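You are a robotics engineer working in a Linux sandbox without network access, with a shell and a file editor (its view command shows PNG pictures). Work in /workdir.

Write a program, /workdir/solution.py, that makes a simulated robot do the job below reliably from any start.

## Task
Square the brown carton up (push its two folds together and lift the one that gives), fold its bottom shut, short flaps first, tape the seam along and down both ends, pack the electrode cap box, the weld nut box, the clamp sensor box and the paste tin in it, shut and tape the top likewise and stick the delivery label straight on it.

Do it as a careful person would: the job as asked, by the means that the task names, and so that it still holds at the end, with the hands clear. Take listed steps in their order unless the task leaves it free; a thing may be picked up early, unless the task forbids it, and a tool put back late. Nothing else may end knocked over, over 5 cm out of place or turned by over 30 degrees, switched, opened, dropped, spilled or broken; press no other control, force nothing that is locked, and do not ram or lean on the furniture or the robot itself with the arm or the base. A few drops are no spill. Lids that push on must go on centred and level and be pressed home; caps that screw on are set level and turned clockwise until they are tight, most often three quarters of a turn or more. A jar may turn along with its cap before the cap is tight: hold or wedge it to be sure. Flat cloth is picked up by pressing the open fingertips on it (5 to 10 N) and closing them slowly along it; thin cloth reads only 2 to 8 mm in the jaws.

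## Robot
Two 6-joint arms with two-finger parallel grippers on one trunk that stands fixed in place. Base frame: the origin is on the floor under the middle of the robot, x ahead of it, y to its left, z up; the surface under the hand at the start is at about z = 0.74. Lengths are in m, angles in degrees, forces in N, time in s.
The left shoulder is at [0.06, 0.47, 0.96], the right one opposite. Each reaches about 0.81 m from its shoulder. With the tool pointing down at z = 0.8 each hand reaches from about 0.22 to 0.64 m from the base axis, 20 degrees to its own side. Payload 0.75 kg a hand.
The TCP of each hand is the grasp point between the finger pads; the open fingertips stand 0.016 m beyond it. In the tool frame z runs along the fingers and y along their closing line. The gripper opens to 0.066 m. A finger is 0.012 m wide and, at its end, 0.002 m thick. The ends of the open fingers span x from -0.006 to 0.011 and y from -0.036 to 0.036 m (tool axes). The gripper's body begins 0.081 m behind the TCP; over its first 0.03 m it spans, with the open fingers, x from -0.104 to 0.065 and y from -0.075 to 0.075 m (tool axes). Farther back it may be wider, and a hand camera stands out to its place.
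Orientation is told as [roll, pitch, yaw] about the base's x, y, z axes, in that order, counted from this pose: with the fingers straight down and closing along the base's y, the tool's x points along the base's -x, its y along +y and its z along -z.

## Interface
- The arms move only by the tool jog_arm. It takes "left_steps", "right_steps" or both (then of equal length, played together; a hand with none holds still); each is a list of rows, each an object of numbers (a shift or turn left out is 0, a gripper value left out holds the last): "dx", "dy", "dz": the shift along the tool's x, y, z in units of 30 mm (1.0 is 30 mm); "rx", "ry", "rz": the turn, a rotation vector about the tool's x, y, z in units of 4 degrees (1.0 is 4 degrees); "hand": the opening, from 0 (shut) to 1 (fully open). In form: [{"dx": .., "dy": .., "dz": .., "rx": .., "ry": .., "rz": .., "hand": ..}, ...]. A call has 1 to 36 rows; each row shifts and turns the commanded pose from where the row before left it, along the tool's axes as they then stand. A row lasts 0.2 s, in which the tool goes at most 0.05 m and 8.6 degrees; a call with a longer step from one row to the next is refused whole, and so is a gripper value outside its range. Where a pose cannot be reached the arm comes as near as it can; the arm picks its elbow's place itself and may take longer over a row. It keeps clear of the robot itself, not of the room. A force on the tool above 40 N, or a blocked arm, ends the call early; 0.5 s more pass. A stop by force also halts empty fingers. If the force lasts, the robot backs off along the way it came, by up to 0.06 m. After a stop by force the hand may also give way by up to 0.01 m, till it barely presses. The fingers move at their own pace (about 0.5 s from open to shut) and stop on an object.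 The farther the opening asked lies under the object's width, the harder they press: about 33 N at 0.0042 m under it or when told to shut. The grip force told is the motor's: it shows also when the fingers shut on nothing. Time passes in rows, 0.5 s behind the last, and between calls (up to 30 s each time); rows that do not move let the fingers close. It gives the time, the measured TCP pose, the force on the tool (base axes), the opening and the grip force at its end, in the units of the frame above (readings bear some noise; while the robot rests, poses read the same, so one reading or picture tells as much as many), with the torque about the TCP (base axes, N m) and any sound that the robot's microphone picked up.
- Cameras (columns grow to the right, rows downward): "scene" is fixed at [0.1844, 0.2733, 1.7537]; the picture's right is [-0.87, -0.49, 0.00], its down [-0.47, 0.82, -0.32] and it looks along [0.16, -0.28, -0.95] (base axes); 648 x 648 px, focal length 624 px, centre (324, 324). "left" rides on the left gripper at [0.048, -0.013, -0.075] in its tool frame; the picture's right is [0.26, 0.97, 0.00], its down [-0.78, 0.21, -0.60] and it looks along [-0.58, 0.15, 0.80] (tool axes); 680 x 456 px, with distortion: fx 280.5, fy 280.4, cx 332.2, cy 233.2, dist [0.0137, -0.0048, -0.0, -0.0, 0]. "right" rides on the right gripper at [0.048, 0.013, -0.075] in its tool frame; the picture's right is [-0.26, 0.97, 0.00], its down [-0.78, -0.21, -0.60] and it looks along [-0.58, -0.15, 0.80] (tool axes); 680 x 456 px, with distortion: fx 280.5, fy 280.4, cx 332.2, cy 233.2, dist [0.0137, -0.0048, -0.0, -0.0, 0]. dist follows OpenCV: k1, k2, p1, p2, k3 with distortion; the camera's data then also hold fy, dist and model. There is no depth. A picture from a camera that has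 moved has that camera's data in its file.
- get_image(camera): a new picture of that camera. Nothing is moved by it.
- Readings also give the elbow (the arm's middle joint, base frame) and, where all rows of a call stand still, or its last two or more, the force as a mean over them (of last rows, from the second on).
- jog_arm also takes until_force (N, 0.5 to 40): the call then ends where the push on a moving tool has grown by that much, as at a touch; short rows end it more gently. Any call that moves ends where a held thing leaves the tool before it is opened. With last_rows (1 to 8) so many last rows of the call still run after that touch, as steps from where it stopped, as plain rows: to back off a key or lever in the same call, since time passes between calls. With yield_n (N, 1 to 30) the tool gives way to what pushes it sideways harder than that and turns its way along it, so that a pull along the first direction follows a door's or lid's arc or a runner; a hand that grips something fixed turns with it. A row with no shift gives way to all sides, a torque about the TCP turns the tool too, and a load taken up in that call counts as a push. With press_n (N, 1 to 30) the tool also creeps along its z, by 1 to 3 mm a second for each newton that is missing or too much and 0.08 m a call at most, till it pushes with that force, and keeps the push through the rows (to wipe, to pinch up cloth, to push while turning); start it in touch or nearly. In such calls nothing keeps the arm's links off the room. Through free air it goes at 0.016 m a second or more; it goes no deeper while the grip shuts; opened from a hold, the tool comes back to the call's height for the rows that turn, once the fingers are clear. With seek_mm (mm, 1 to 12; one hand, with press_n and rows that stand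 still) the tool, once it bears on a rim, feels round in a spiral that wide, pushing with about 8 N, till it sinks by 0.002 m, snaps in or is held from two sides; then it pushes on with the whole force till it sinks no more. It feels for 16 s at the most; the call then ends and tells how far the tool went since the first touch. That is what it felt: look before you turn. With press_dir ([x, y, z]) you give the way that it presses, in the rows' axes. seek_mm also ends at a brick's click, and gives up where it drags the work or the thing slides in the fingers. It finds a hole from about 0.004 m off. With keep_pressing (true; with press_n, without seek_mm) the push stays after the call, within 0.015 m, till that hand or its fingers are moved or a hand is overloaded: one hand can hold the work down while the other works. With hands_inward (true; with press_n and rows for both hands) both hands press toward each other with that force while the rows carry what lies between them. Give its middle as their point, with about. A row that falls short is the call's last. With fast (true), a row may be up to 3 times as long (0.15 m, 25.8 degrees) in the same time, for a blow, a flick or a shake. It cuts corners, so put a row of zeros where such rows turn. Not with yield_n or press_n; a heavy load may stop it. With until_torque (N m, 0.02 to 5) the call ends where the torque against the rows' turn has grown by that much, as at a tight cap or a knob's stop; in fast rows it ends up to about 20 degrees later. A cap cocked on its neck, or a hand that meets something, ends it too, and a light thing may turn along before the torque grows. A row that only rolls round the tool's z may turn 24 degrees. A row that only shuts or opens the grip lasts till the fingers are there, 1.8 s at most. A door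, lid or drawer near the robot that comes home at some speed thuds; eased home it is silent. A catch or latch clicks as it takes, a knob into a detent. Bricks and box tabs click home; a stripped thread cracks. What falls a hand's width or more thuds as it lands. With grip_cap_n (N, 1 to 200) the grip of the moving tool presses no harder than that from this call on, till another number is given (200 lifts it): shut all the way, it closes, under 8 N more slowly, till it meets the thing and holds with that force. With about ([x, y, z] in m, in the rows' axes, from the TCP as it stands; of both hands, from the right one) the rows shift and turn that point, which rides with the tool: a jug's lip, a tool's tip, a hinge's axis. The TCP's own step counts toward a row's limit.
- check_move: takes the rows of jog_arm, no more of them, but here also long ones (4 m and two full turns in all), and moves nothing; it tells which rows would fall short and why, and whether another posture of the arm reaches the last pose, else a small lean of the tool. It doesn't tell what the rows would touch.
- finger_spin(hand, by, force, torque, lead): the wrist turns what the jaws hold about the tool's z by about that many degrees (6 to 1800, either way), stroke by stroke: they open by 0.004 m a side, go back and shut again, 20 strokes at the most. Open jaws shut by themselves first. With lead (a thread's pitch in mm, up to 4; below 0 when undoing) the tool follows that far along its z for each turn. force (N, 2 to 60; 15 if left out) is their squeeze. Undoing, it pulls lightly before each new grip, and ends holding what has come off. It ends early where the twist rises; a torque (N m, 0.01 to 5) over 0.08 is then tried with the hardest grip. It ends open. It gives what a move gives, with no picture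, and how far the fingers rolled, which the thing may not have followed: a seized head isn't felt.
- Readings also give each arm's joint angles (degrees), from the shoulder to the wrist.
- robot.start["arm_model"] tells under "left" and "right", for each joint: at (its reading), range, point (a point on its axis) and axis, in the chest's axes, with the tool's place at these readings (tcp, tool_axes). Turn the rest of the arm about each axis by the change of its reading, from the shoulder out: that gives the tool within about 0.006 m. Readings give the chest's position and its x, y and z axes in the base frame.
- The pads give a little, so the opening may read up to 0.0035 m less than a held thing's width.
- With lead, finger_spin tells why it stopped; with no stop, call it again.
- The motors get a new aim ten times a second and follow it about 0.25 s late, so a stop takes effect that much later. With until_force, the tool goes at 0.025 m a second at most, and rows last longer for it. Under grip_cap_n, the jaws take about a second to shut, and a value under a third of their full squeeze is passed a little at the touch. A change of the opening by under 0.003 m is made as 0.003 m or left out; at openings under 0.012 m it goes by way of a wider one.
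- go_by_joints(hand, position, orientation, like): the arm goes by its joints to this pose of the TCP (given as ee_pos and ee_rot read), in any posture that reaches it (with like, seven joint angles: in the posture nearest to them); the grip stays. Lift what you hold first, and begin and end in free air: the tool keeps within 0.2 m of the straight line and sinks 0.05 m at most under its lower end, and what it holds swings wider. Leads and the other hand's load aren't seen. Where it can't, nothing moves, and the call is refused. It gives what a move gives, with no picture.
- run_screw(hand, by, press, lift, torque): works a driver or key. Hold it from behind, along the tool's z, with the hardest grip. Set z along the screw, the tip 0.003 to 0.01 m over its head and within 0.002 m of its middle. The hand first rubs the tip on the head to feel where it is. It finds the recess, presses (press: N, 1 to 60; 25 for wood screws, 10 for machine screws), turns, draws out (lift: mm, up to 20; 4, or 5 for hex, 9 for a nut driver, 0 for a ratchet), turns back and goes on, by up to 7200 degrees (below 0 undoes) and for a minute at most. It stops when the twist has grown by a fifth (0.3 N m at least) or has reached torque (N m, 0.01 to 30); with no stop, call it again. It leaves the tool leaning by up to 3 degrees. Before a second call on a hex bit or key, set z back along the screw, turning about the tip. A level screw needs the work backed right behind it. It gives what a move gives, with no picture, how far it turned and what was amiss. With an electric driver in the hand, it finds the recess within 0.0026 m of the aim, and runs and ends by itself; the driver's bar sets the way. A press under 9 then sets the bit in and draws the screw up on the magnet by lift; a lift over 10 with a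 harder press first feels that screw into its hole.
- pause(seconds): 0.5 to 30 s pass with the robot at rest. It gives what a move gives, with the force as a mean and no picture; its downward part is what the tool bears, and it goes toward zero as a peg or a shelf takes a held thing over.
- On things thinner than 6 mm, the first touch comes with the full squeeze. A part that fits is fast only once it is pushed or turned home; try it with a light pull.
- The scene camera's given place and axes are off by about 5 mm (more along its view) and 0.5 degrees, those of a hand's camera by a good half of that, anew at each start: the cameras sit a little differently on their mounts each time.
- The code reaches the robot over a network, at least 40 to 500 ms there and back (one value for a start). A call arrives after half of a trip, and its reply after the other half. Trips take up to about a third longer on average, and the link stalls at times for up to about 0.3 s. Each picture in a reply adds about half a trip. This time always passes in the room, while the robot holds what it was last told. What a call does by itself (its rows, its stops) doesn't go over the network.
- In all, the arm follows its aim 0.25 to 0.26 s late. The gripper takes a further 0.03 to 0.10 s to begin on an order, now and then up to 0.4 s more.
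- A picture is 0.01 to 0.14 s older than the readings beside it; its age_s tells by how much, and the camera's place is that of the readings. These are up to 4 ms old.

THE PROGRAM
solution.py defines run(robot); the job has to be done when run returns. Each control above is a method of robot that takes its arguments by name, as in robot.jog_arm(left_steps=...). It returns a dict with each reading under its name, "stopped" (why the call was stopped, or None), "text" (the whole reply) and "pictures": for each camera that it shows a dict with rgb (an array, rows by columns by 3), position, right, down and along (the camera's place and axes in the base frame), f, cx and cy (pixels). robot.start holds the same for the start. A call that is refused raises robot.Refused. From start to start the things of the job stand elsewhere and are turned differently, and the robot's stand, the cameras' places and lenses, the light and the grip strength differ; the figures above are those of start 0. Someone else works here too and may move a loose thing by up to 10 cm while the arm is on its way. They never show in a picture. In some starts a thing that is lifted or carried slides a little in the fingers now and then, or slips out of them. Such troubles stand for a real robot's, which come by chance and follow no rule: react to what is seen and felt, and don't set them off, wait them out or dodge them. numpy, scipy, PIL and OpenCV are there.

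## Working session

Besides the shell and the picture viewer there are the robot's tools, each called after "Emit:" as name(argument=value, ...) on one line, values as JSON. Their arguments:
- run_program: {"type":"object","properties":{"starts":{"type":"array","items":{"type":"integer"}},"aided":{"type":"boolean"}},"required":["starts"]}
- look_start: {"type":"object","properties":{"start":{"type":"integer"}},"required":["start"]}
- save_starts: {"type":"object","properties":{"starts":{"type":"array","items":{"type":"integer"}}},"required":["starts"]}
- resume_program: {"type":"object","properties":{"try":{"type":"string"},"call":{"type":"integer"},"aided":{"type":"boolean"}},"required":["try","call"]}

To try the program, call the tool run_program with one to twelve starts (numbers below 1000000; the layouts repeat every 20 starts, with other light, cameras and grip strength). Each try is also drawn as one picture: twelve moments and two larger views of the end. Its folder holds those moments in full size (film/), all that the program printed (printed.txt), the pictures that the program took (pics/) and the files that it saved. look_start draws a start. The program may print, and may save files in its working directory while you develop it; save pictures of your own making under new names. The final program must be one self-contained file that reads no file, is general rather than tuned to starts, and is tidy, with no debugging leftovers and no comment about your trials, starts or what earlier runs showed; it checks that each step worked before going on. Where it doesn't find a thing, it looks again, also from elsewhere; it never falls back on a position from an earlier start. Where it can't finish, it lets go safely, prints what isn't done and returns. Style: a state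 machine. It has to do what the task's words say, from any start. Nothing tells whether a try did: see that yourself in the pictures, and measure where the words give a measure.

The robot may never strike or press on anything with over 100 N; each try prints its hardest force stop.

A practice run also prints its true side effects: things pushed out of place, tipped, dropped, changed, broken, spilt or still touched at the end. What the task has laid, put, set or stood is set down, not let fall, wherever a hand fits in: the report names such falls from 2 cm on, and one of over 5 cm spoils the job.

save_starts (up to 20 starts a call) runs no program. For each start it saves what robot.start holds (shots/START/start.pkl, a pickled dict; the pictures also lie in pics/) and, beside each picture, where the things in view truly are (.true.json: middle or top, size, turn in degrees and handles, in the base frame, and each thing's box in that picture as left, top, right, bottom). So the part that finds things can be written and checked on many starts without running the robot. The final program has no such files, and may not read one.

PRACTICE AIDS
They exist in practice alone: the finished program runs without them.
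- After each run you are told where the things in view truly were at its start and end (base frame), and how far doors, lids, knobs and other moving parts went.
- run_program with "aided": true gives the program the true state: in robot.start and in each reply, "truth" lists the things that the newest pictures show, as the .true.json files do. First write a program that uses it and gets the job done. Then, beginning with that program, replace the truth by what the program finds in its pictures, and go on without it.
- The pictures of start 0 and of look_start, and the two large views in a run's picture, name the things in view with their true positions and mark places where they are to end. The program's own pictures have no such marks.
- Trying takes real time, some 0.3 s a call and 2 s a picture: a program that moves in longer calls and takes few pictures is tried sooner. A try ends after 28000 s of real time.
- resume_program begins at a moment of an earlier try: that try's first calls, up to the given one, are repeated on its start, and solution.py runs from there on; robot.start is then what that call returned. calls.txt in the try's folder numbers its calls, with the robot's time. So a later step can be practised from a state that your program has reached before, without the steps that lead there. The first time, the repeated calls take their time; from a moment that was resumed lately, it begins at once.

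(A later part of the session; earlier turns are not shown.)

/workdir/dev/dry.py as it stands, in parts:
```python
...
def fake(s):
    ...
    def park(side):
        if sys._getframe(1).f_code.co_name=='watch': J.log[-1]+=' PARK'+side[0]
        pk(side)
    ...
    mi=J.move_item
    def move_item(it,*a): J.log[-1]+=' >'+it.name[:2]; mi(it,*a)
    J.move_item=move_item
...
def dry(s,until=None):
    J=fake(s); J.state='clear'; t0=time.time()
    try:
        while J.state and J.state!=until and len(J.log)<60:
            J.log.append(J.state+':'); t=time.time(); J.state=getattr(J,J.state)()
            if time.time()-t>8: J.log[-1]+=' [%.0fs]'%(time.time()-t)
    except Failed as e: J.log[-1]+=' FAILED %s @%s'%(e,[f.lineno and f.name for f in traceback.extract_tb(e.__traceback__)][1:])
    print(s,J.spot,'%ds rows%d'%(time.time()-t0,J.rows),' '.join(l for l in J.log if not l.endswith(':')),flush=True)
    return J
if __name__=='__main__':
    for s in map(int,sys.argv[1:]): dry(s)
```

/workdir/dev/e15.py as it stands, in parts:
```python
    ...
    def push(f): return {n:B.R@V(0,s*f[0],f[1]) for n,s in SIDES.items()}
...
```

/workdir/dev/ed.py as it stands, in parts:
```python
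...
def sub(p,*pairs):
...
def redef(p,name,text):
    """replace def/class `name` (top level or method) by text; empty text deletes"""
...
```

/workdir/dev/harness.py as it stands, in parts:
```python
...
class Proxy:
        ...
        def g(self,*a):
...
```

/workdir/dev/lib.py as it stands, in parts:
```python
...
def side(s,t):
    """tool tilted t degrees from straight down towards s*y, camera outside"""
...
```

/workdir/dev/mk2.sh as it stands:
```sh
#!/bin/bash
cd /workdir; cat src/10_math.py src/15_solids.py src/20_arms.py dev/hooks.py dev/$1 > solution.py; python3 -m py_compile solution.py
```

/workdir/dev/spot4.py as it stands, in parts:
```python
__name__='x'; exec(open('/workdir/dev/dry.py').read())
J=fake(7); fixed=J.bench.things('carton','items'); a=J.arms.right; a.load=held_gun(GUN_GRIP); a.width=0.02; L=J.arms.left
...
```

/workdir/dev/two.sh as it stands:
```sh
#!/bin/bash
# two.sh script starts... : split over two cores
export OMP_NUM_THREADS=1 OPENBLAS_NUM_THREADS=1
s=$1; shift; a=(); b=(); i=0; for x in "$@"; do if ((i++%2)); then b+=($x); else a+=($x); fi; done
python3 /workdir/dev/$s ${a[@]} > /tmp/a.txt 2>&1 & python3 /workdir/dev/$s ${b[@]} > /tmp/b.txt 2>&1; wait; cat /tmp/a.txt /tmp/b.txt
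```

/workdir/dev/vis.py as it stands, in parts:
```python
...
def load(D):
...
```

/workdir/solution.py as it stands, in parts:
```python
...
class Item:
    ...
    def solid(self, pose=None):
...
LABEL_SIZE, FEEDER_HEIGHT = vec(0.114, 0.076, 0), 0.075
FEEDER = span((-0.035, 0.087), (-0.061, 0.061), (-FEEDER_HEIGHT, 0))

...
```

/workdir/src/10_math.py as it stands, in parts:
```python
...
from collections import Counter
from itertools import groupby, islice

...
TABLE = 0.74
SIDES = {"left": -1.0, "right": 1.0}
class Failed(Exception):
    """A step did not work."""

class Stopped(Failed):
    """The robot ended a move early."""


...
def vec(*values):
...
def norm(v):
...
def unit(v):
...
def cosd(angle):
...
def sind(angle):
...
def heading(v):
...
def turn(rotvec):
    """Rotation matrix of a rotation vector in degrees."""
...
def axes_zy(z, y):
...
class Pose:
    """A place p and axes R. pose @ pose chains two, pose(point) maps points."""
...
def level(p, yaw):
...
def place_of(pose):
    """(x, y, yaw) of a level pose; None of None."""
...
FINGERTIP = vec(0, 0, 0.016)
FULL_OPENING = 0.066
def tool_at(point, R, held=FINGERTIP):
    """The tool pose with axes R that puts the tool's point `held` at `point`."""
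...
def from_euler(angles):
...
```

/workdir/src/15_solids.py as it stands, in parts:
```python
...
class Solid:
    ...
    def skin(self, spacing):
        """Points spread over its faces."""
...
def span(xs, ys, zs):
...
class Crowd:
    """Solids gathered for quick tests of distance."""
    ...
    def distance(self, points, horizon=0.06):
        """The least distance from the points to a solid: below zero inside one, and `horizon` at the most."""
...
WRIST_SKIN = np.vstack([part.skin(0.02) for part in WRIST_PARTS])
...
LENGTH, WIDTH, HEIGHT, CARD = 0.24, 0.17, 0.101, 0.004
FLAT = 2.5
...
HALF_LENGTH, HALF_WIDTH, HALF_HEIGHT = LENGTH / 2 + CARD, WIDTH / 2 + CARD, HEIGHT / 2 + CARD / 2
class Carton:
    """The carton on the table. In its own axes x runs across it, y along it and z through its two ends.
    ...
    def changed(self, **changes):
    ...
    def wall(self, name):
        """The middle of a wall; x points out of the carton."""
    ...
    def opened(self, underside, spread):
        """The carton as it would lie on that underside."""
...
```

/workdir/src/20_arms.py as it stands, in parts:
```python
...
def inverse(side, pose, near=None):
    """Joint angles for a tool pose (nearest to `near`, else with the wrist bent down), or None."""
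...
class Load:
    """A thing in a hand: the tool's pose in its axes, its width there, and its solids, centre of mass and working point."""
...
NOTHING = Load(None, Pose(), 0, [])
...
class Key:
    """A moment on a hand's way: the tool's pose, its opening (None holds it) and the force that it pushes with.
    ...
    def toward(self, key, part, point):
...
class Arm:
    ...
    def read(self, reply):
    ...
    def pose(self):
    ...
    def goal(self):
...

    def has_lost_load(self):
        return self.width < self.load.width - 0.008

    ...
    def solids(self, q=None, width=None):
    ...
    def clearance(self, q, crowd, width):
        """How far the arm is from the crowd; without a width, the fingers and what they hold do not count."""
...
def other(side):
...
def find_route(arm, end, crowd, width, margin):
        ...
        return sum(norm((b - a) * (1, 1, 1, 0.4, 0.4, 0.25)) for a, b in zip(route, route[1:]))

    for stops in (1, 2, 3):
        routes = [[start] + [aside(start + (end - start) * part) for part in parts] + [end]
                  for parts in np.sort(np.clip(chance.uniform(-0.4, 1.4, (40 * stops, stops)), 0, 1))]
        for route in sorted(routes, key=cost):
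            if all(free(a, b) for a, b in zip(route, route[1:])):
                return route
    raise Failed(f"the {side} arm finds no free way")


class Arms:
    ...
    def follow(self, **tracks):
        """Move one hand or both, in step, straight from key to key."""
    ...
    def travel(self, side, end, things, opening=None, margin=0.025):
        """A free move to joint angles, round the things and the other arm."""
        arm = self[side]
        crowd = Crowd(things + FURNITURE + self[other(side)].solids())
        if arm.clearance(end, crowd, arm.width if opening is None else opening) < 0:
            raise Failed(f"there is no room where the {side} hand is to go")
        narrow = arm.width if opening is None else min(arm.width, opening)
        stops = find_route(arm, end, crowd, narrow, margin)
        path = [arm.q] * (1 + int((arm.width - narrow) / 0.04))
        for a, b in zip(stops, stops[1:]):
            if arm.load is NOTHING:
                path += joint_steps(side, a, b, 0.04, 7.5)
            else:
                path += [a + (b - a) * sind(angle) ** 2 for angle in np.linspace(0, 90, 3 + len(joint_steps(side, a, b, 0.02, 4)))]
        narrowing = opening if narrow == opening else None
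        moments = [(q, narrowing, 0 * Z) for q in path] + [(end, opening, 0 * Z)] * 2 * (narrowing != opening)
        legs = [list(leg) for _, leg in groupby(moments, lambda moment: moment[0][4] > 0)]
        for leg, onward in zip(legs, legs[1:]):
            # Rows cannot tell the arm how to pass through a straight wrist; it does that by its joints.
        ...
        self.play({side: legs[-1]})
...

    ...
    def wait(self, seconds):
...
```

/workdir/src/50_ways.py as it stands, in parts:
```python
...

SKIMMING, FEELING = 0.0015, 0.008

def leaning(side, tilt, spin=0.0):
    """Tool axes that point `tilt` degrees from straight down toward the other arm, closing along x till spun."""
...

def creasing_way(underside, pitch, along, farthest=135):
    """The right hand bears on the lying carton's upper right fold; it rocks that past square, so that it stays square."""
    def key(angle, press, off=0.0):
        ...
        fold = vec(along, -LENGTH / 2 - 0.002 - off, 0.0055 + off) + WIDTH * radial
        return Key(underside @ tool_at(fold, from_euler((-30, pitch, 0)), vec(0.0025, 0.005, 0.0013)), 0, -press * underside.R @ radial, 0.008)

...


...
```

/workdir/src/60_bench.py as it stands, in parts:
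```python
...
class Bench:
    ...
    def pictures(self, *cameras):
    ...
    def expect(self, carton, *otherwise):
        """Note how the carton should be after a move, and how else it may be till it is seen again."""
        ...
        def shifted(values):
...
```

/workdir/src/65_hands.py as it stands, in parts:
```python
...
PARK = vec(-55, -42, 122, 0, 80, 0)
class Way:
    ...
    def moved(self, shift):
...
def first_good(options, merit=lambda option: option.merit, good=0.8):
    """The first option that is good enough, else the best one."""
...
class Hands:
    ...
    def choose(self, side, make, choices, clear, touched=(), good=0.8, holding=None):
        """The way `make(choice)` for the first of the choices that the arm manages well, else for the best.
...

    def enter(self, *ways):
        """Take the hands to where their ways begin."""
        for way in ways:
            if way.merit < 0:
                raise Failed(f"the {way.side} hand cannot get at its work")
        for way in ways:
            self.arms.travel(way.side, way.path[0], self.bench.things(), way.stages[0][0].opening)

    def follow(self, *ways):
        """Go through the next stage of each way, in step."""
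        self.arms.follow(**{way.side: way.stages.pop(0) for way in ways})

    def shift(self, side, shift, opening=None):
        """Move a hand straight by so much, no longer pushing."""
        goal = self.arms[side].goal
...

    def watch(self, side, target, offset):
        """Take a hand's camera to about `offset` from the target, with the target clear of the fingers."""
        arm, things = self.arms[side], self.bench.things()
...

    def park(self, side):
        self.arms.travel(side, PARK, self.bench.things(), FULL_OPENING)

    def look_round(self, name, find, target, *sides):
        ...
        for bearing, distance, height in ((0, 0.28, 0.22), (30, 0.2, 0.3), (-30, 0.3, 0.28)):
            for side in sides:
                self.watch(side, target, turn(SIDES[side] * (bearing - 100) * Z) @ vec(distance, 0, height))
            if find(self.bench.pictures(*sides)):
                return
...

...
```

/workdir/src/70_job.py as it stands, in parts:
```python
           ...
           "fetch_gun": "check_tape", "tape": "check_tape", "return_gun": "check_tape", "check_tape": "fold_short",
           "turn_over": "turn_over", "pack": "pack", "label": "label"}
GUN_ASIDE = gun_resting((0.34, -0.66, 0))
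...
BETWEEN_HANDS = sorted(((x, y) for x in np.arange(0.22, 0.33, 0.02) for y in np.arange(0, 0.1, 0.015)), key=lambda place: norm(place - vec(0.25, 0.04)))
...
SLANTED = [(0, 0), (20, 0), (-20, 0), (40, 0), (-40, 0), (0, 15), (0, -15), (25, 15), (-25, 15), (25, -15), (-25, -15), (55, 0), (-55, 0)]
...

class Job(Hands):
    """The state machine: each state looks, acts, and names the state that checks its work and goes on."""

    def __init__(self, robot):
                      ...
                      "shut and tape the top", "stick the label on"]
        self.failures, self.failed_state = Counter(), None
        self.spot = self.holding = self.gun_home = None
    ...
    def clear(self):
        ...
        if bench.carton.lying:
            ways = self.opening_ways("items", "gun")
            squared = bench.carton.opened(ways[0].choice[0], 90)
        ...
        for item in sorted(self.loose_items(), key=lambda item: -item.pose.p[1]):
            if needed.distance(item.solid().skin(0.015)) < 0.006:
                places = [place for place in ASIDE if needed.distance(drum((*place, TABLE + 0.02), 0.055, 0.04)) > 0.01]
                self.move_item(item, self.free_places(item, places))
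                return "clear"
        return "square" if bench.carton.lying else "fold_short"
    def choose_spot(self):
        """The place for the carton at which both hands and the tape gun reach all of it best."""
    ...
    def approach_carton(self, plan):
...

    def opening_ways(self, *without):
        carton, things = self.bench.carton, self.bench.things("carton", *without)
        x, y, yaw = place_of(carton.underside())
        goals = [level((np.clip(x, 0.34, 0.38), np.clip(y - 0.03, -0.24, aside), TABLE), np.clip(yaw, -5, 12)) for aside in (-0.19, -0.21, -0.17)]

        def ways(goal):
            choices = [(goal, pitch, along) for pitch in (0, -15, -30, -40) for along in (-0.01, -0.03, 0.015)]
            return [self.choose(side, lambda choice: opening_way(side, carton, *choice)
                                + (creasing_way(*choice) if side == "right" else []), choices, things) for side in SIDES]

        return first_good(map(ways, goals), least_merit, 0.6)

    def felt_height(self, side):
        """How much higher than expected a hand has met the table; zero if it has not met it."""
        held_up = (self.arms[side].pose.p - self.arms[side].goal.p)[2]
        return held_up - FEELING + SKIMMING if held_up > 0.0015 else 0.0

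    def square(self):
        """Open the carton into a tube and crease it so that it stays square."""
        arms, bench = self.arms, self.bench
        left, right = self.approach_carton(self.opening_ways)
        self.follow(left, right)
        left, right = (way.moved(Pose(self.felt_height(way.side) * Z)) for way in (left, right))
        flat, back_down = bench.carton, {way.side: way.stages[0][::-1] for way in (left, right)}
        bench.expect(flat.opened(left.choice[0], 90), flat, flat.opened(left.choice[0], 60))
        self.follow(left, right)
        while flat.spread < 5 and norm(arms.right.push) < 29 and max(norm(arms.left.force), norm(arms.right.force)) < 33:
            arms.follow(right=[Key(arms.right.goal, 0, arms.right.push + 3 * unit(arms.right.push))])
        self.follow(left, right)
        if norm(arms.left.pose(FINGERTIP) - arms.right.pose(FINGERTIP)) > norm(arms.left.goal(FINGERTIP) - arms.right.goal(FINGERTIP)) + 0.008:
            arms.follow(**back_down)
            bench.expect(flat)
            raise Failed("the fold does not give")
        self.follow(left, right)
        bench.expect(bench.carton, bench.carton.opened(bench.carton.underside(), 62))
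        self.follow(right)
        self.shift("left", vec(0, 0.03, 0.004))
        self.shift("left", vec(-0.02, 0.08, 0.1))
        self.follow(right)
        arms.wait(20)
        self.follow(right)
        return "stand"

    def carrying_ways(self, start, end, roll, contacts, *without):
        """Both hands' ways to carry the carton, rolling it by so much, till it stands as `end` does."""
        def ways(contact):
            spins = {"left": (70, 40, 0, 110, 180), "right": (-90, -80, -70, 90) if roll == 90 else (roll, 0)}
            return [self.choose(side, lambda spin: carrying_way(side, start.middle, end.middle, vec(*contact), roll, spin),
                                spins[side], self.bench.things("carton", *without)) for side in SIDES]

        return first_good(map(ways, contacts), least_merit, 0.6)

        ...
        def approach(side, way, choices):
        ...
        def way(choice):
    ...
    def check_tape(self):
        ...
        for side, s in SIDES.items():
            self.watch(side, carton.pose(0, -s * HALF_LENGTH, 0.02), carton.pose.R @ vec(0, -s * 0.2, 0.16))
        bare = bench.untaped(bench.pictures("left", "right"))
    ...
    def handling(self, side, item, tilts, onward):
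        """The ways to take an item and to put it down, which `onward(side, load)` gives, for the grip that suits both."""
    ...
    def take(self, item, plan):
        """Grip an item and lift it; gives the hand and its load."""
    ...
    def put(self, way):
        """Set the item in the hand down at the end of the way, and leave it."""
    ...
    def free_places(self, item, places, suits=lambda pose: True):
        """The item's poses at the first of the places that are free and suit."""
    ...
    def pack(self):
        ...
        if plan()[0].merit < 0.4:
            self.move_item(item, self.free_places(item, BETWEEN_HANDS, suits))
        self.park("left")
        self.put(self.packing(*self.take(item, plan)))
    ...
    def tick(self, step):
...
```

View /workdir/v/a.png

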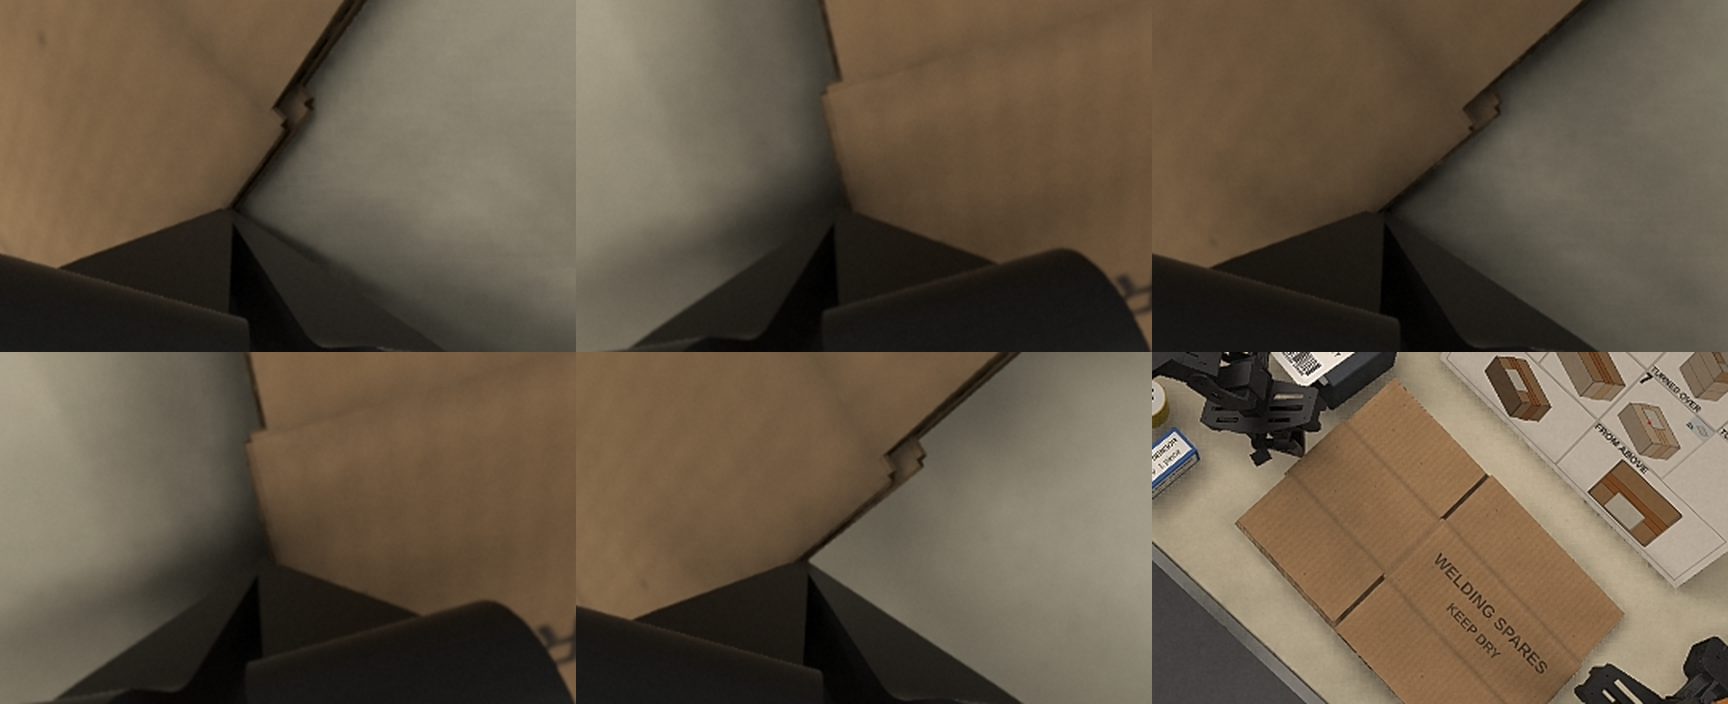

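```bash
cd /workdir; cat > /tmp/e.py <<'E'
exec(open('/workdir/dev/ed.py').read())
J='src/70_job.py'; W='src/50_ways.py'
redef(W,'opening_way','''
def opening_way(side, carton, goal, slant, along):
    """Feel for the table; squeeze the lying carton's folds; lift the right one a little, and further; swing it up.

    The left fingertip stands on the table, so that it bears on the lower wall. The underside is dragged to `goal`.
    """
    tip = vec(0.011 if slant else 0.0025, 0, 0.016)
    start, underside = carton.spread, carton.underside() @ Pose(0.003 * Y)

    def key(angle, force, gap=0.0, height=0.0, down=0, pace=0.008):
        frame = underside.toward(goal, np.interp(angle, (max(start, 37), max(start + 1, 75)), (0, 1)))
        upper = vec(along, -LENGTH / 2 - WIDTH * cosd(angle), CARD + WIDTH * sind(angle))
        lower = vec(along, LENGTH / 2, CARD)
        if side == "left":
            point, force = lower + (0, 0.005 + 0.3 * gap, SKIMMING - CARD), min(force, 14)
            R = from_euler((np.interp(angle, (60, 90), (-LEFT_LEAN, -42)), 0, np.interp(angle, (45, 80), (slant, 0))))
        else:
            point, R, down = upper - (0, 0.004 + gap, 0.01), from_euler((10 - 0.15 * angle, -slant, 0)), 0
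        return Key(frame @ tool_at(point + height * Z, R, tip), 0, frame.R @ (SIDES[side] * force * unit(lower - upper) - down * Z), pace)

    angles, forces = (6, 9, 12, 16, 22, 30, 37, 45, 55, 65, 75, 83, 90), (18, 22, 18, 14, 11, 8, 6, 5, 4, 4, 3, 3, 3)
    feel = [key(start, 0, 0.02, 0.07), key(start, 0, 0.017, 0.01, pace=0.012), key(start, 0, 0.017, -FEELING, pace=0.003)]
    squeeze = [key(start, 0, 0.017, 0.008), key(start, 0, 0.012, down=3, pace=0.004), key(start, 0, down=3, pace=0.004),
               key(start, min(np.interp(start, angles, forces), 12), down=3)]
    swing = [(angle, key(angle, force, down=3 if angle < 35 else 2)) for angle, force in zip(angles, forces) if angle > start]
    return [feel, squeeze] + [[key for angle, key in swing if low < angle <= high] for low, high in ((0, 6), (6, 30), (30, 90))]
''')
sub(W,"SKIMMING, FEELING = 0.0015, 0.008","SKIMMING, FEELING, LEFT_LEAN = 0.0015, 0.008, 40",
"def creasing_way(underside, pitch, along, farthest=135):","def creasing_way(underside, slant, along, farthest=135):",
"from_euler((-30, pitch, 0)), vec(0.0025, 0.005, 0.0013))","from_euler((-30, -slant, 0)), vec(0.0025, 0.005, 0.0013))")
sub(J,"choices = [(goal, pitch, along) for pitch in (0, -15, -30, -40) for along in (-0.01, -0.03, 0.015)]","choices = [(goal, slant, along) for slant in (0, 15, 30, 40) for along in (-0.01, -0.03, 0.015)]")
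redef(J,'square','''
    def square(self):
        """Open the carton into a tube and crease it so that it stays square."""
        arms, bench = self.arms, self.bench

        def slack():
            return norm(arms.left.pose(FINGERTIP) - arms.right.pose(FINGERTIP)) - norm(arms.left.goal(FINGERTIP) - arms.right.goal(FINGERTIP))

        left, right = self.approach_carton(self.opening_ways)
        self.follow(left, right)
        left, right = (way.moved(Pose(self.felt_height(way.side) * Z)) for way in (left, right))
        flat, back_down = bench.carton, {way.side: way.stages[0][::-1] for way in (left, right)}
        bench.expect(flat.opened(left.choice[0], 90), flat, flat.opened(left.choice[0], 60))
        self.follow(left, right)
        squeezed = slack()
        self.follow(left, right)
        while flat.spread < 5 and norm(arms.right.push) < 29 and max(norm(arms.left.force), norm(arms.right.force)) < 33:
            arms.follow(right=[Key(arms.right.goal, 0, arms.right.push + 3 * unit(arms.right.push))])
        self.follow(left, right)
        print('slack',squeezed,slack())
        if slack() > squeezed + 0.007:
            arms.follow(**back_down)
            bench.expect(flat, flat.changed(spread=15))
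            raise Failed("the fold does not give")
        self.follow(left, right)
        bench.expect(bench.carton, bench.carton.opened(bench.carton.underside(), 62), flat)
        self.follow(right)
        self.shift("left", vec(0, 0.03, 0.004))
        self.shift("left", vec(-0.02, 0.08, 0.1))
        self.follow(right)
        arms.wait(20)
        self.follow(right)
        return "stand"
''')
sub('dev/dry.py',"J=fake(s); J.state='clear'","J=fake(s); J.state='clear'; until=until or os.environ.get('UNTIL')")
E
python3 /tmp/e.py; time UNTIL=stand LIM=0.6 dev/two.sh dry.py $(seq 0 19) | grep -v slack
```

```text
0 (0.355, -0.195, 12) 3s rows312 clear: >cl
2 (0.375, -0.195, 16) 2s rows324 clear: >cl clear: >we l0.6carton@3/4
4 (0.355, -0.16, 16) 4s rows202 clear: >cl clear: >pa r0.5q[43,61,54,-19,26,28]@3/4 square: FAILED there is no room where the left hand is to go @['square', 'approach_carton', 'approach', 'enter', 'enter', 'travel']
6 (0.375, -0.16, 16) 6s rows425 clear: >cl l0.6feed@3/4 clear: >el square: l0.1carton@16/21
8 (0.375, -0.195, 16) 2s rows292 clear: >el l0.6q[59,60,58,-47,56,-86]@3/4
10 (0.375, -0.195, 16) 4s rows318 clear: >cl clear: >el square: l0.6q[55,51,83,37,9,47]@3/21
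12 (0.375, -0.195, 16) 4s rows287 clear: >el square: l0.1feed@19/21
14 (0.375, -0.195, 16) 5s rows393 clear: >el clear: >cl square: r0.6gun@3/35
16 (0.355, -0.16, 16) 4s rows346 clear: >we clear: >cl l0.5carton@3/4
18 (0.355, -0.16, 16) 4s rows365 clear: >gun r0.5q[-11,9,121,0,50,162]@0/4 >el
1 (0.375, -0.195, 16) 2s rows255 clear: >cl
3 (0.375, -0.195, 16) 2s rows393 clear: >el clear: >we
5 (0.375, -0.195, 16) 2s rows323 clear: >cl clear: >el
7 (0.375, -0.16, 16) 4s rows328 clear: >el clear: >cl
9 (0.375, -0.195, 16) 2s rows247 clear: >cl
11 (0.375, -0.16, 16) 3s rows249 clear: >cl
13 (0.355, -0.16, 16) 5s rows309 clear: >we clear: >el l0.6carton@3/4
15 (0.375, -0.195, 16) 2s rows390 clear: >el clear: >cl
17 (0.375, -0.195, 16) 3s rows373 clear: >gun r0.6q[1,1,133,0,47,161]@0/4 >el
19 (0.375, -0.16, 16) 6s rows325 clear: >cl clear: >el square: l0.1plat@1/21 FAILED an arm cannot follow its path @['square', 'follow', 'follow']
real	0m43.016s
user	1m17.467s
sys	0m0.107s
```

```bash
cd /workdir; cat > /tmp/e.py <<'E'
exec(open('/workdir/dev/ed.py').read())
J='src/70_job.py'; W='src/50_ways.py'; H='src/65_hands.py'
sub(W,"SKIMMING, FEELING, LEFT_LEAN = 0.0015, 0.008, 40","SKIMMING, FEELING = 0.0015, 0.008",
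"def opening_way(side, carton, goal, slant, along):","def opening_way(side, carton, goal, slant, along, lean=40):",
"(-LEFT_LEAN, -42)","(-lean, -42)",
"tip = vec(0.011 if slant else 0.0025, 0, 0.016)","tip = vec(0.0025 + 0.0085 * np.sign(slant), 0, 0.016)")
redef(J,'opening_ways','''
    def opening_ways(self, *without):
        carton, things = self.bench.carton, self.bench.things("carton", *without)
        x, y, yaw = place_of(carton.underside())
        goals = [level((np.clip(x, 0.34, 0.38), np.clip(y - 0.03, -0.24, aside), TABLE), np.clip(yaw, -5, 12)) for aside in (-0.19, -0.21, -0.17)]

        def ways(goal):
            places = (-0.01, -0.03, 0.015)
            left = [(goal, slant, along, lean) for lean in (40, 33) for slant in (0, 15, 30, -15) for along in places]
            right = [(goal, slant, along) for slant in (0, 15, 30, 40) for along in places]
            return [self.choose("left", lambda choice: opening_way("left", carton, *choice), left, things, good=0.6),
                    self.choose("right", lambda choice: opening_way("right", carton, *choice) + creasing_way(*choice), right, things)]

        return first_good(map(ways, goals), least_merit, 0.6)
''')
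redef(H,'enter','''
    def enter(self, *ways):
        """Take the hands to where their ways begin; an idle hand that would be in the way is parked first."""
        for way in ways:
            if way.merit < 0:
                raise Failed(f"the {way.side} hand cannot get at its work")
        for way in ways:
            arm, idle = self.arms[way.side], self.arms[other(way.side)]
            crowd = Crowd(idle.solids())
            stations = way.path[:1] if len(ways) > 1 else way.path
            if idle.load is NOTHING and not idle.push.any() and min(arm.clearance(q, crowd, arm.width) for q in stations) < 0.012:
                self.park(idle.side)
            self.arms.travel(way.side, way.path[0], self.bench.things(), way.stages[0][0].opening)
''')
sub('dev/dry.py',"if sys._getframe(1).f_code.co_name=='watch': J.log[-1]+=' PARK'+side[0]","if sys._getframe(1).f_code.co_name in('watch','enter'): J.log[-1]+=' PARK'+side[0]+sys._getframe(1).f_code.co_name[0]")
E
python3 /tmp/e.py; time UNTIL=stand LIM=0.6 dev/two.sh dry.py 4 6 12 19 10 | grep -v slack
```

```text
4 (0.355, -0.16, 16) 4s rows431 clear: >cl clear: >pa r0.5q[43,61,54,-19,26,28]@3/4 PARKle square: PARKre
12 (0.375, -0.195, 16) 5s rows287 clear: >el square: l0.1feed@19/21
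10 (0.375, -0.195, 16) 4s rows256 clear: >cl square: l0.2q[47,64,50,37,59,2]@3/21
6 (0.375, -0.16, 16) 5s rows338 clear: >cl l0.6feed@3/4
19 (0.375, -0.16, 16) 4s rows406 clear: >cl clear: >el
real	0m15.805s
user	0m25.686s
sys	0m0.092s
```

```bash
cd /workdir; cat > /tmp/e.py <<'E'
exec(open('/workdir/dev/ed.py').read())
J='src/70_job.py'
sub(J,"""        goals = [level((np.clip(x, 0.34, 0.38), np.clip(y - 0.03, -0.24, aside), TABLE), np.clip(yaw, -5, 12)) for aside in (-0.19, -0.21, -0.17)]
""","""        goals = [level((np.clip(x, 0.34, far), np.clip(y - 0.03, -0.24, aside), TABLE), np.clip(yaw, -5, 12))
                 for aside in (-0.19, -0.21, -0.17) for far in (0.38, 0.35)]
""","""            if needed.distance(item.solid().skin(0.015)) < 0.006:""","""            if needed.distance(item.solid().skin(0.015)) < 0.01:""",
"0.055, 0.04)) > 0.01]","0.055, 0.04)) > 0.014]")
E
python3 /tmp/e.py; time UNTIL=stand LIM=0.55 dev/two.sh dry.py $(seq 0 19) | grep -v slack; python3 dev/mont.py 3 0.9 runs/091_start7/pics/22[3-8]*.png; ls runs/091_start7/pics | tail -14; tail -14 runs/091_start7/calls.txt
```

```text
0 (0.355, -0.195, 12) 3s rows312 clear: >cl
2 (0.375, -0.195, 16) 2s rows324 clear: >cl clear: >we
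4 (0.355, -0.16, 16) 3s rows91 clear: >cl clear: >pa r-0.9table@3/4 FAILED the right hand cannot get at its work @['clear', 'move_item', 'move_item', 'take', 'approach_item', 'approach', 'enter', 'enter']
6 (0.375, -0.16, 16) 4s rows338 clear: >cl
8 (0.375, -0.195, 16) 2s rows289 clear: >el
10 (0.375, -0.195, 16) 8s rows256 clear: >cl square: l0.2q[47,64,50,37,59,2]@3/21
12 (0.375, -0.195, 16) 9s rows288 clear: >el square: l0.4cl@3/21
14 (0.375, -0.195, 16) 5s rows391 clear: >el clear: >cl
16 (0.355, -0.16, 16) 3s rows346 clear: >we clear: >cl l0.5carton@3/4
18 (0.355, -0.16, 16) 4s rows366 clear: >gun r0.5q[-11,9,121,0,50,162]@0/4 >el
1 (0.375, -0.195, 16) 2s rows255 clear: >cl
3 (0.375, -0.195, 16) 7s rows394 clear: >el clear: >we square: l0.2carton@19/24
5 (0.375, -0.195, 16) 2s rows323 clear: >cl clear: >el
7 (0.375, -0.16, 16) 4s rows328 clear: >el clear: >cl
9 (0.375, -0.195, 16) 2s rows247 clear: >cl
11 (0.375, -0.16, 16) 3s rows249 clear: >cl
13 (0.355, -0.16, 16) 4s rows312 clear: >we clear: >el
15 (0.375, -0.195, 16) 2s rows390 clear: >el clear: >cl
17 (0.375, -0.195, 16) 3s rows373 clear: >gun >el
19 (0.375, -0.16, 16) 4s rows406 clear: >cl clear: >el
211_scene.json
211_scene.png
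212_left.json
212_left.png
213_right.json
213_right.png
215_scene.json
215_scene.png
216_left.json
216_left.png
227_scene.json
227_scene.png
228_right.json
228_right.png
192 546.7 s jog_arm
193 547.0 s get_image
194 547.4 s get_image
195 550.5 s jog_arm
196 552.2 s jog_arm
197 554.9 s jog_arm
198 556.8 s pause
199 563.1 s jog_arm
200 564.1 s go_by_joints
201 566.4 s pause
202 568.1 s jog_arm
203 570.4 s pause
204 572.1 s jog_arm
205 574.4 s pause
real	0m48.901s
user	1m26.501s
sys	0m0.080s
```

View /workdir/runs/091_start7/film.png

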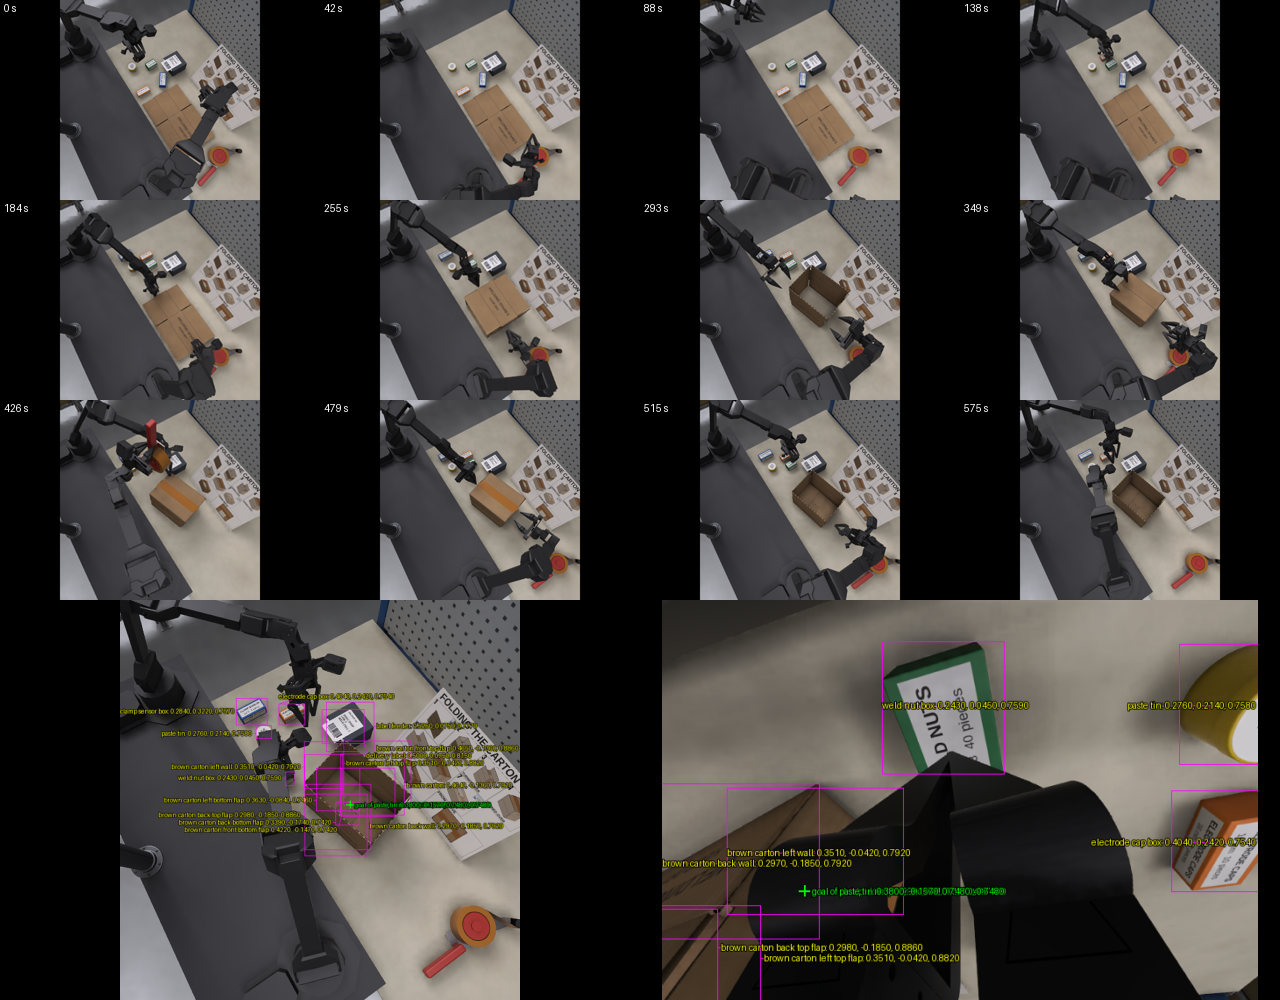

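```bash
cd /workdir; cat > /tmp/e.py <<'E'
exec(open('/workdir/dev/ed.py').read())
J='src/70_job.py'; W='src/50_ways.py'; H='src/65_hands.py'; A='src/20_arms.py'
sub('src/10_math.py','''class Stopped(Failed):''','''class NoWay(Failed):
    """An arm cannot get to where it is wanted."""


class Stopped(Failed):''')
sub(A,'raise Failed(f"the {side} arm finds no free way")','raise NoWay(f"the {side} arm finds no free way")',
'raise Failed(f"there is no room where the {side} hand is to go")','raise NoWay(f"there is no room where the {side} hand is to go")')
redef(H,'enter','''
    def with_room(self, move):
        """Make a free move; if it finds no way, park the idle hands and try again."""
        try:
            move()
        except NoWay:
            for side in ("left", "right", "left"):
                if self.arms[side].idle():
                    with suppress(NoWay):
                        self.park(side)
            move()

    def enter(self, *ways):
        """Take the hands to where their ways begin."""
        def move():
            for way in ways:
                arm, second = self.arms[way.side], self.arms[other(way.side)]
                crowd = Crowd(second.solids())
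                if len(ways) == 1 and second.idle() and min(arm.clearance(q, crowd, arm.width) for q in way.path) < 0.012:
                    self.park(second.side)
                self.arms.travel(way.side, way.path[0], self.bench.things(), way.stages[0][0].opening)

        for way in ways:
            if way.merit < 0:
                raise Failed(f"the {way.side} hand cannot get at its work")
        self.with_room(move)
''')
sub(H,'''            for side in sides:
                self.watch(side, target, turn(SIDES[side] * (bearing - 100) * Z) @ vec(distance, 0, height))
''','''            self.watch(target, {side: turn(SIDES[side] * (bearing - 100) * Z) @ vec(distance, 0, height) for side in sides})
''','''    def watch(self, side, target, offset):
        """Take a hand's camera''','''    def watch(self, target, offsets):
        self.with_room(lambda: [self.aim(side, target, offset) for side, offset in offsets.items()])

    def aim(self, side, target, offset):
        """Take a hand's camera''','''    def park(self, side):
        self.arms.travel(side, PARK, self.bench.things(), FULL_OPENING)''','''    def park(self, side):
        if np.abs(self.arms[side].q - PARK).max() > 5:
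            self.arms.travel(side, PARK, self.bench.things(), FULL_OPENING)''')
sub(A,'''    def has_lost_load(self):''','''    def idle(self):
        return self.load is NOTHING and not self.push.any()

    def has_lost_load(self):''')
sub('src/10_math.py','from itertools','from contextlib import suppress\nfrom itertools')
sub(J,'''            self.watch(side, carton.pose(0, -s * HALF_LENGTH, 0.02), carton.pose.R @ vec(0, -s * 0.2, 0.16))''',
'''            self.watch(carton.pose(0, -s * HALF_LENGTH, 0.02), {side: carton.pose.R @ vec(0, -s * 0.2, 0.16)})''',
'''                self.move_item(item, self.free_places(item, places))
''','''                self.move_item(item, left=self.free_places(item, places), right=self.free_places(item, BETWEEN_HANDS))
''','''            self.move_item(item, self.free_places(item, BETWEEN_HANDS, suits))
''','''            poses = self.free_places(item, BETWEEN_HANDS, suits)
            self.move_item(item, left=poses, right=poses)
''','''            if needed.distance(item.solid().skin(0.015)) < 0.01:''','''            if needed.distance(item.solid().skin(0.015)) < 0.01 and self.shifted[item] < 3:
                self.shifted[item] += 1''','''self.failures, self.failed_state = Counter(), None''','''self.failures, self.failed_state, self.shifted = Counter(), None, Counter()''')
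redef(J,'move_item','''
    def move_item(self, item, **poses):
        """Move an item, with the left hand if it can, to one of the poses given for that hand."""
        def setting(side, load):
            return self.setting(side, load, poses[side])

        self.put(setting(*self.take(item, lambda: first_good((self.handling(side, item, SLANTED, setting) for side in SIDES), least_merit, 0.4))))
''')
sub('dev/dry.py',"def move_item(it,*a): J.log[-1]+=' >'+it.name[:2]; mi(it,*a)","def move_item(it,**a): J.log[-1]+=' >'+it.name[:2]; mi(it,**a)","in('watch','enter')","in('aim','move','with_room')")
E
python3 /tmp/e.py; cat > /tmp/t.py <<'E'
exec(open('/workdir/dev/off.py').read())
c=Carton((0.36,-0.3,0),lying=True,spread=FLAT); g=c.underside()
for lean in (40,33):
  for sl in (0,15,30,-15):
    ks=sum(opening_way('left',c,g,sl,-0.01,lean)[2:],[]); angles=(6, 9, 12, 16, 22, 30, 37, 45, 55, 65, 75, 83, 90)
    print(lean,sl,[int(1000*Crowd(c.opened(g,a).solids()).distance(k.pose(WRIST_SKIN))) for a,k in zip(angles,ks)])
E
python3 /tmp/t.py; UNTIL=stand LIM=0.55 dev/two.sh dry.py 4 10 | grep -v slack
```

```text
40 0 [60, 60, 60, 60, 60, 60, 60, 60, 60, 57, 38, 23, 10]
40 15 [60, 60, 60, 60, 60, 60, 60, 60, 60, 55, 38, 23, 10]
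40 30 [60, 60, 60, 60, 60, 60, 60, 60, 60, 53, 37, 23, 10]
40 -15 [60, 60, 60, 60, 60, 60, 60, 60, 60, 54, 37, 23, 10]
33 0 [60, 60, 60, 60, 60, 60, 60, 60, 60, 45, 31, 20, 10]
33 15 [60, 60, 60, 60, 60, 60, 60, 60, 59, 44, 30, 20, 10]
33 30 [60, 60, 60, 60, 60, 60, 60, 60, 57, 42, 30, 20, 10]
33 -15 [60, 60, 60, 60, 60, 60, 60, 60, 58, 43, 30, 20, 10]
4 (0.355, -0.16, 16) 4s rows427 clear: >cl clear: >pa r0.5q[43,61,54,-19,26,28]@3/4 square: PARKlw PARKrw PARKlw
10 (0.375, -0.195, 16) 8s rows256 clear: >cl square: l0.2q[47,64,50,37,59,2]@3/21
```

```bash
cd /workdir; cat >> src/50_ways.py <<'E'


def label_grip(skew, flip):
    """The tool's pose in the label's axes as it pinches the label's near end by its faces."""
    return tool_at(LABEL_PINCH, turn(skew * Z) @ axes_zy(X, flip * Z))


def tipped(label, pitch, shift=0 * Z):
    """The label's pose as its pinched end is shifted, and tipped so that its far end points down."""
    return label @ Pose(LABEL_PINCH + shift, turn(pitch * Y)) @ Pose(-LABEL_PINCH)


def peeling_way(label, grip, pitch):
    """Come round the label's overhanging end; peel it off the feeder."""
    pinch = tipped(label, pitch) @ grip
    return [[Key(pinch + -back * pinch.R[:, 2], 0.03, pace=pace) for back, pace in ((0.06, 0.015), (0.02, 0.01), (0, 0.004))],
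            [Key(tipped(label, pitch, vec(ahead, 0, up)) @ grip, 0, pace=pace) for ahead, up, pace in ((0.017, 0.06, 0.004), (0.01, 0.11, 0.008))]]


def laying_way(place, grip, pitch):
    """Set the label's far end down and lower the rest round it; draw the fingers out from under it."""
    free = LABEL_SIZE[0] / 2 - LABEL_PINCH[0]

    def key(slope, up=0.0, back=0.0, opening=0.0, pace=0.004):
        return Key(tipped(place, pitch, vec(free * (1 - cosd(slope)) - back, 0, free * sind(slope) + up)) @ grip, opening, pace=pace)

    return [[key(pitch, 0.04)], [key(pitch, 0.01, pace=0.008)] + [key(slope) for slope in np.linspace(pitch, 4, 4)],
            [key(4, 0.005, opening=0.012), key(4, 0.005, 0.035, 0.012, 0.003), key(4, 0.04, 0.08, 0.012, 0.01)]]


def dabbing_way(place, stations, opening, tilt, spin):
    """The right hand presses the label down at each station along it, and stays on the last."""
    R = place.R @ turn(90 * Z) @ leaning("right", tilt, spin)
    keys = [Key(tool_at(place(along, 0, height), R), opening, -down * Z, 0.006)
            for along in stations for height, down in ((0.008, 0), (0, 2), (0, 8), (0.002, 0), (0.008, 0))]
    return [[Key(keys[0].pose + 0.04 * Z, opening)] + keys[:-2], [Key(keys[-1].pose + 0.04 * Z, opening, pace=0.01)]]
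E
cat > /tmp/e.py <<'E'
exec(open('/workdir/dev/ed.py').read())
J='src/70_job.py'
sub('src/16_things.py','''FEEDER = span(''','''LABEL_PINCH = vec(-0.04, 0, 0)
FEEDER = span(''')
sub(J,'''class Job(Hands):''','''def held_label(grip):
    return Load("label", grip, 0, [span((LABEL_PINCH[0], LABEL_SIZE[0] / 2), (-0.038, 0.038), (-0.01, 0))])


class Job(Hands):''')
redef(J,'label','''
    # ------------------------------------------------------------ the label

    def label_place(self):
        """Where the label is to be: on the near long flap, along the seam."""
        return self.bench.carton.pose @ level((-0.041, 0, HALF_HEIGHT), -90)

    def laying(self, grip):
        return self.choose("left", lambda pitch: laying_way(self.label_place(), grip, pitch), (30, 35, 40),
                           self.bench.things("carton", "label"), self.bench.carton.solids(), holding=held_label(grip))

    def label(self):
        """Peel the label off its feeder with the left hand."""
        arms, bench = self.arms, self.bench

        def ways(grip):
            return [self.choose("left", lambda pitch: peeling_way(bench.label, grip, pitch), (28, 35), bench.things("label"), good=0.1), self.laying(grip)]

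        def plan():
            grips = [label_grip(skew, flip) for skew in (0, -15, 15, -30, 30, -45) for flip in (1, -1)]
            return first_good(map(ways, grips), least_merit, 0.5)[:1]

        way, = self.approach("label", bench.find_label, lambda: bench.label, plan)
        self.follow(way)
        arms.grip("left", 0)
        grip = tipped(bench.label, way.choice).inverse() @ arms.left.goal
        arms.left.load, bench.label = held_label(grip), None
        self.follow(way)
        return "stick"

    def dabbing(self, stations, opening):
        return self.choose("right", lambda choice: dabbing_way(self.label_place(), stations, opening, *choice),
                           [(tilt, spin) for tilt in (0, 10, 20, 30) for spin in (0, 180)],
                           self.bench.things("carton") + self.arms.left.solids()[:4])

    def stick(self):
        """Lay the label on the carton, hold it down while the left hand lets go, and press it on all over."""
        arms = self.arms
        laying = self.laying(arms.left.load.grip)
        self.enter(laying)
        self.follow(laying)
        self.watch(self.label_place().p, {"right": vec(0, -0.12, 0.2)})
        self.bench.pictures("left", "right")
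        self.follow(laying)
        arms.left.load = NOTHING
        holding = self.dabbing((0.045, 0.02, -0.005), 0.04)
        self.arms.travel("right", holding.path[0], self.bench.things(), 0.04)
        self.follow(holding)
        self.follow(laying)
        self.follow(holding)
        self.park("left")
        for opening in (0, 0.056):
            way = self.dabbing(np.linspace(0.049, -0.049, 8), opening)
            self.enter(way)
            self.follow(way)
            self.follow(way)
        self.watch(self.label_place().p, {"right": vec(0, -0.12, 0.2)})
        self.bench.pictures("right")
        self.tick("stick the label on")
''')
sub(J,'"label": "label"}','"label": "label", "stick": "stick"}')
sub('src/50_ways.py','''    pinch = tipped(label, pitch) @ grip
''','''    pinch = tipped(label, pitch) @ grip
''')
E
python3 /tmp/e.py; cat > /tmp/t.py <<'E'
exec(open('/workdir/dev/dry.py').read().replace("__name__=='__main__'","0"))
for s in map(int,sys.argv[1:]):
    J=fake(s); J.spot=J.choose_spot(); J.bench.carton=Carton(J.spot,sealed=True,flaps=(90,)*4)
    for it in J.bench.items: it.pose=None
    J.log=['']; J.state='label'
    en=J.enter
    def e(*w): J.log[-1]+=' [%s %.1f]'%(w[0].choice,w[0].merit); en(*w)
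    J.enter=e
    try:
        J.label(); g=J.arms.left.load.grip; J.log[-1]+=' skew%d flip%d'%(round(heading(g.R[:,2])),round(g.R[2,1])); J.stick()
    except Failed as e: J.log[-1]+=' FAILED %s'%e
    print(s,J.log)
E
cp /tmp/t.py dev/drylabel.py; dev/two.sh drylabel.py $(seq 0 19)
```

```text
0 [' [28 0.6] skew0 flip1 [40 0.9] [(0, 0) 1.0] [(0, 0) 1.0]']
2 [' [28 0.5] skew-15 flip-1 [30 1.0] [(0, 0) 1.0] [(0, 0) 1.0]']
4 [' [28 0.5] skew-15 flip-1 [30 1.0] [(0, 0) 1.0] [(0, 0) 1.0]']
6 [' [28 0.6] skew0 flip-1 [40 0.6] [(0, 0) 1.0] [(0, 0) 1.0]']
8 [' [28 0.5] l0.5feed@3/8 skew-30 flip-1 [30 0.4] l0.4carton@5/10 [(0, 0) 1.0] [(0, 0) 1.0]']
10 [' [35 0.5] skew0 flip-1 [40 0.7] [(0, 0) 1.0] [(0, 0) 1.0]']
12 [' [28 0.6] skew0 flip-1 [40 0.7] [(0, 0) 1.0] [(0, 0) 1.0]']
14 [' [28 0.6] skew0 flip1 [40 0.7] [(0, 0) 1.0] [(0, 0) 1.0]']
16 [' [28 0.5] skew-15 flip-1 [30 1.0] [(0, 0) 1.0] [(0, 0) 1.0]']
18 [' [28 0.5] skew-15 flip-1 [30 1.0] [(0, 0) 1.0] [(0, 0) 1.0]']
1 [' [28 0.4] l0.4feed@3/8 skew-30 flip1 [30 0.3] l0.3carton@5/10 [(0, 0) 1.0] [(0, 0) 1.0]']
3 [' [28 0.5] skew-15 flip-1 [30 1.0] [(0, 0) 1.0] [(0, 0) 1.0]']
5 [' [28 0.5] skew0 flip-1 [40 0.7] [(0, 0) 1.0] [(0, 0) 1.0]']
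7 [' [28 0.6] skew0 flip-1 [40 0.6] [(0, 0) 1.0] [(0, 0) 1.0]']
9 [' [28 0.4] l0.4carton@3/8 skew-15 flip-1 [30 1.0] [(0, 0) 1.0] [(0, 0) 1.0]']
11 [' [28 0.6] skew0 flip-1 [40 0.6] [(0, 0) 1.0] [(0, 0) 1.0]']
13 [' [28 0.5] skew-15 flip-1 [30 1.0] [(0, 0) 1.0] [(0, 0) 1.0]']
15 [' [28 0.6] skew0 flip1 [40 0.7] [(0, 0) 1.0] [(0, 0) 1.0]']
17 [' [28 0.6] skew0 flip1 [40 0.7] [(0, 0) 1.0] [(0, 0) 1.0]']
19 [' [28 0.6] skew0 flip-1 [40 0.6] [(0, 0) 1.0] [(0, 0) 1.0]']
```

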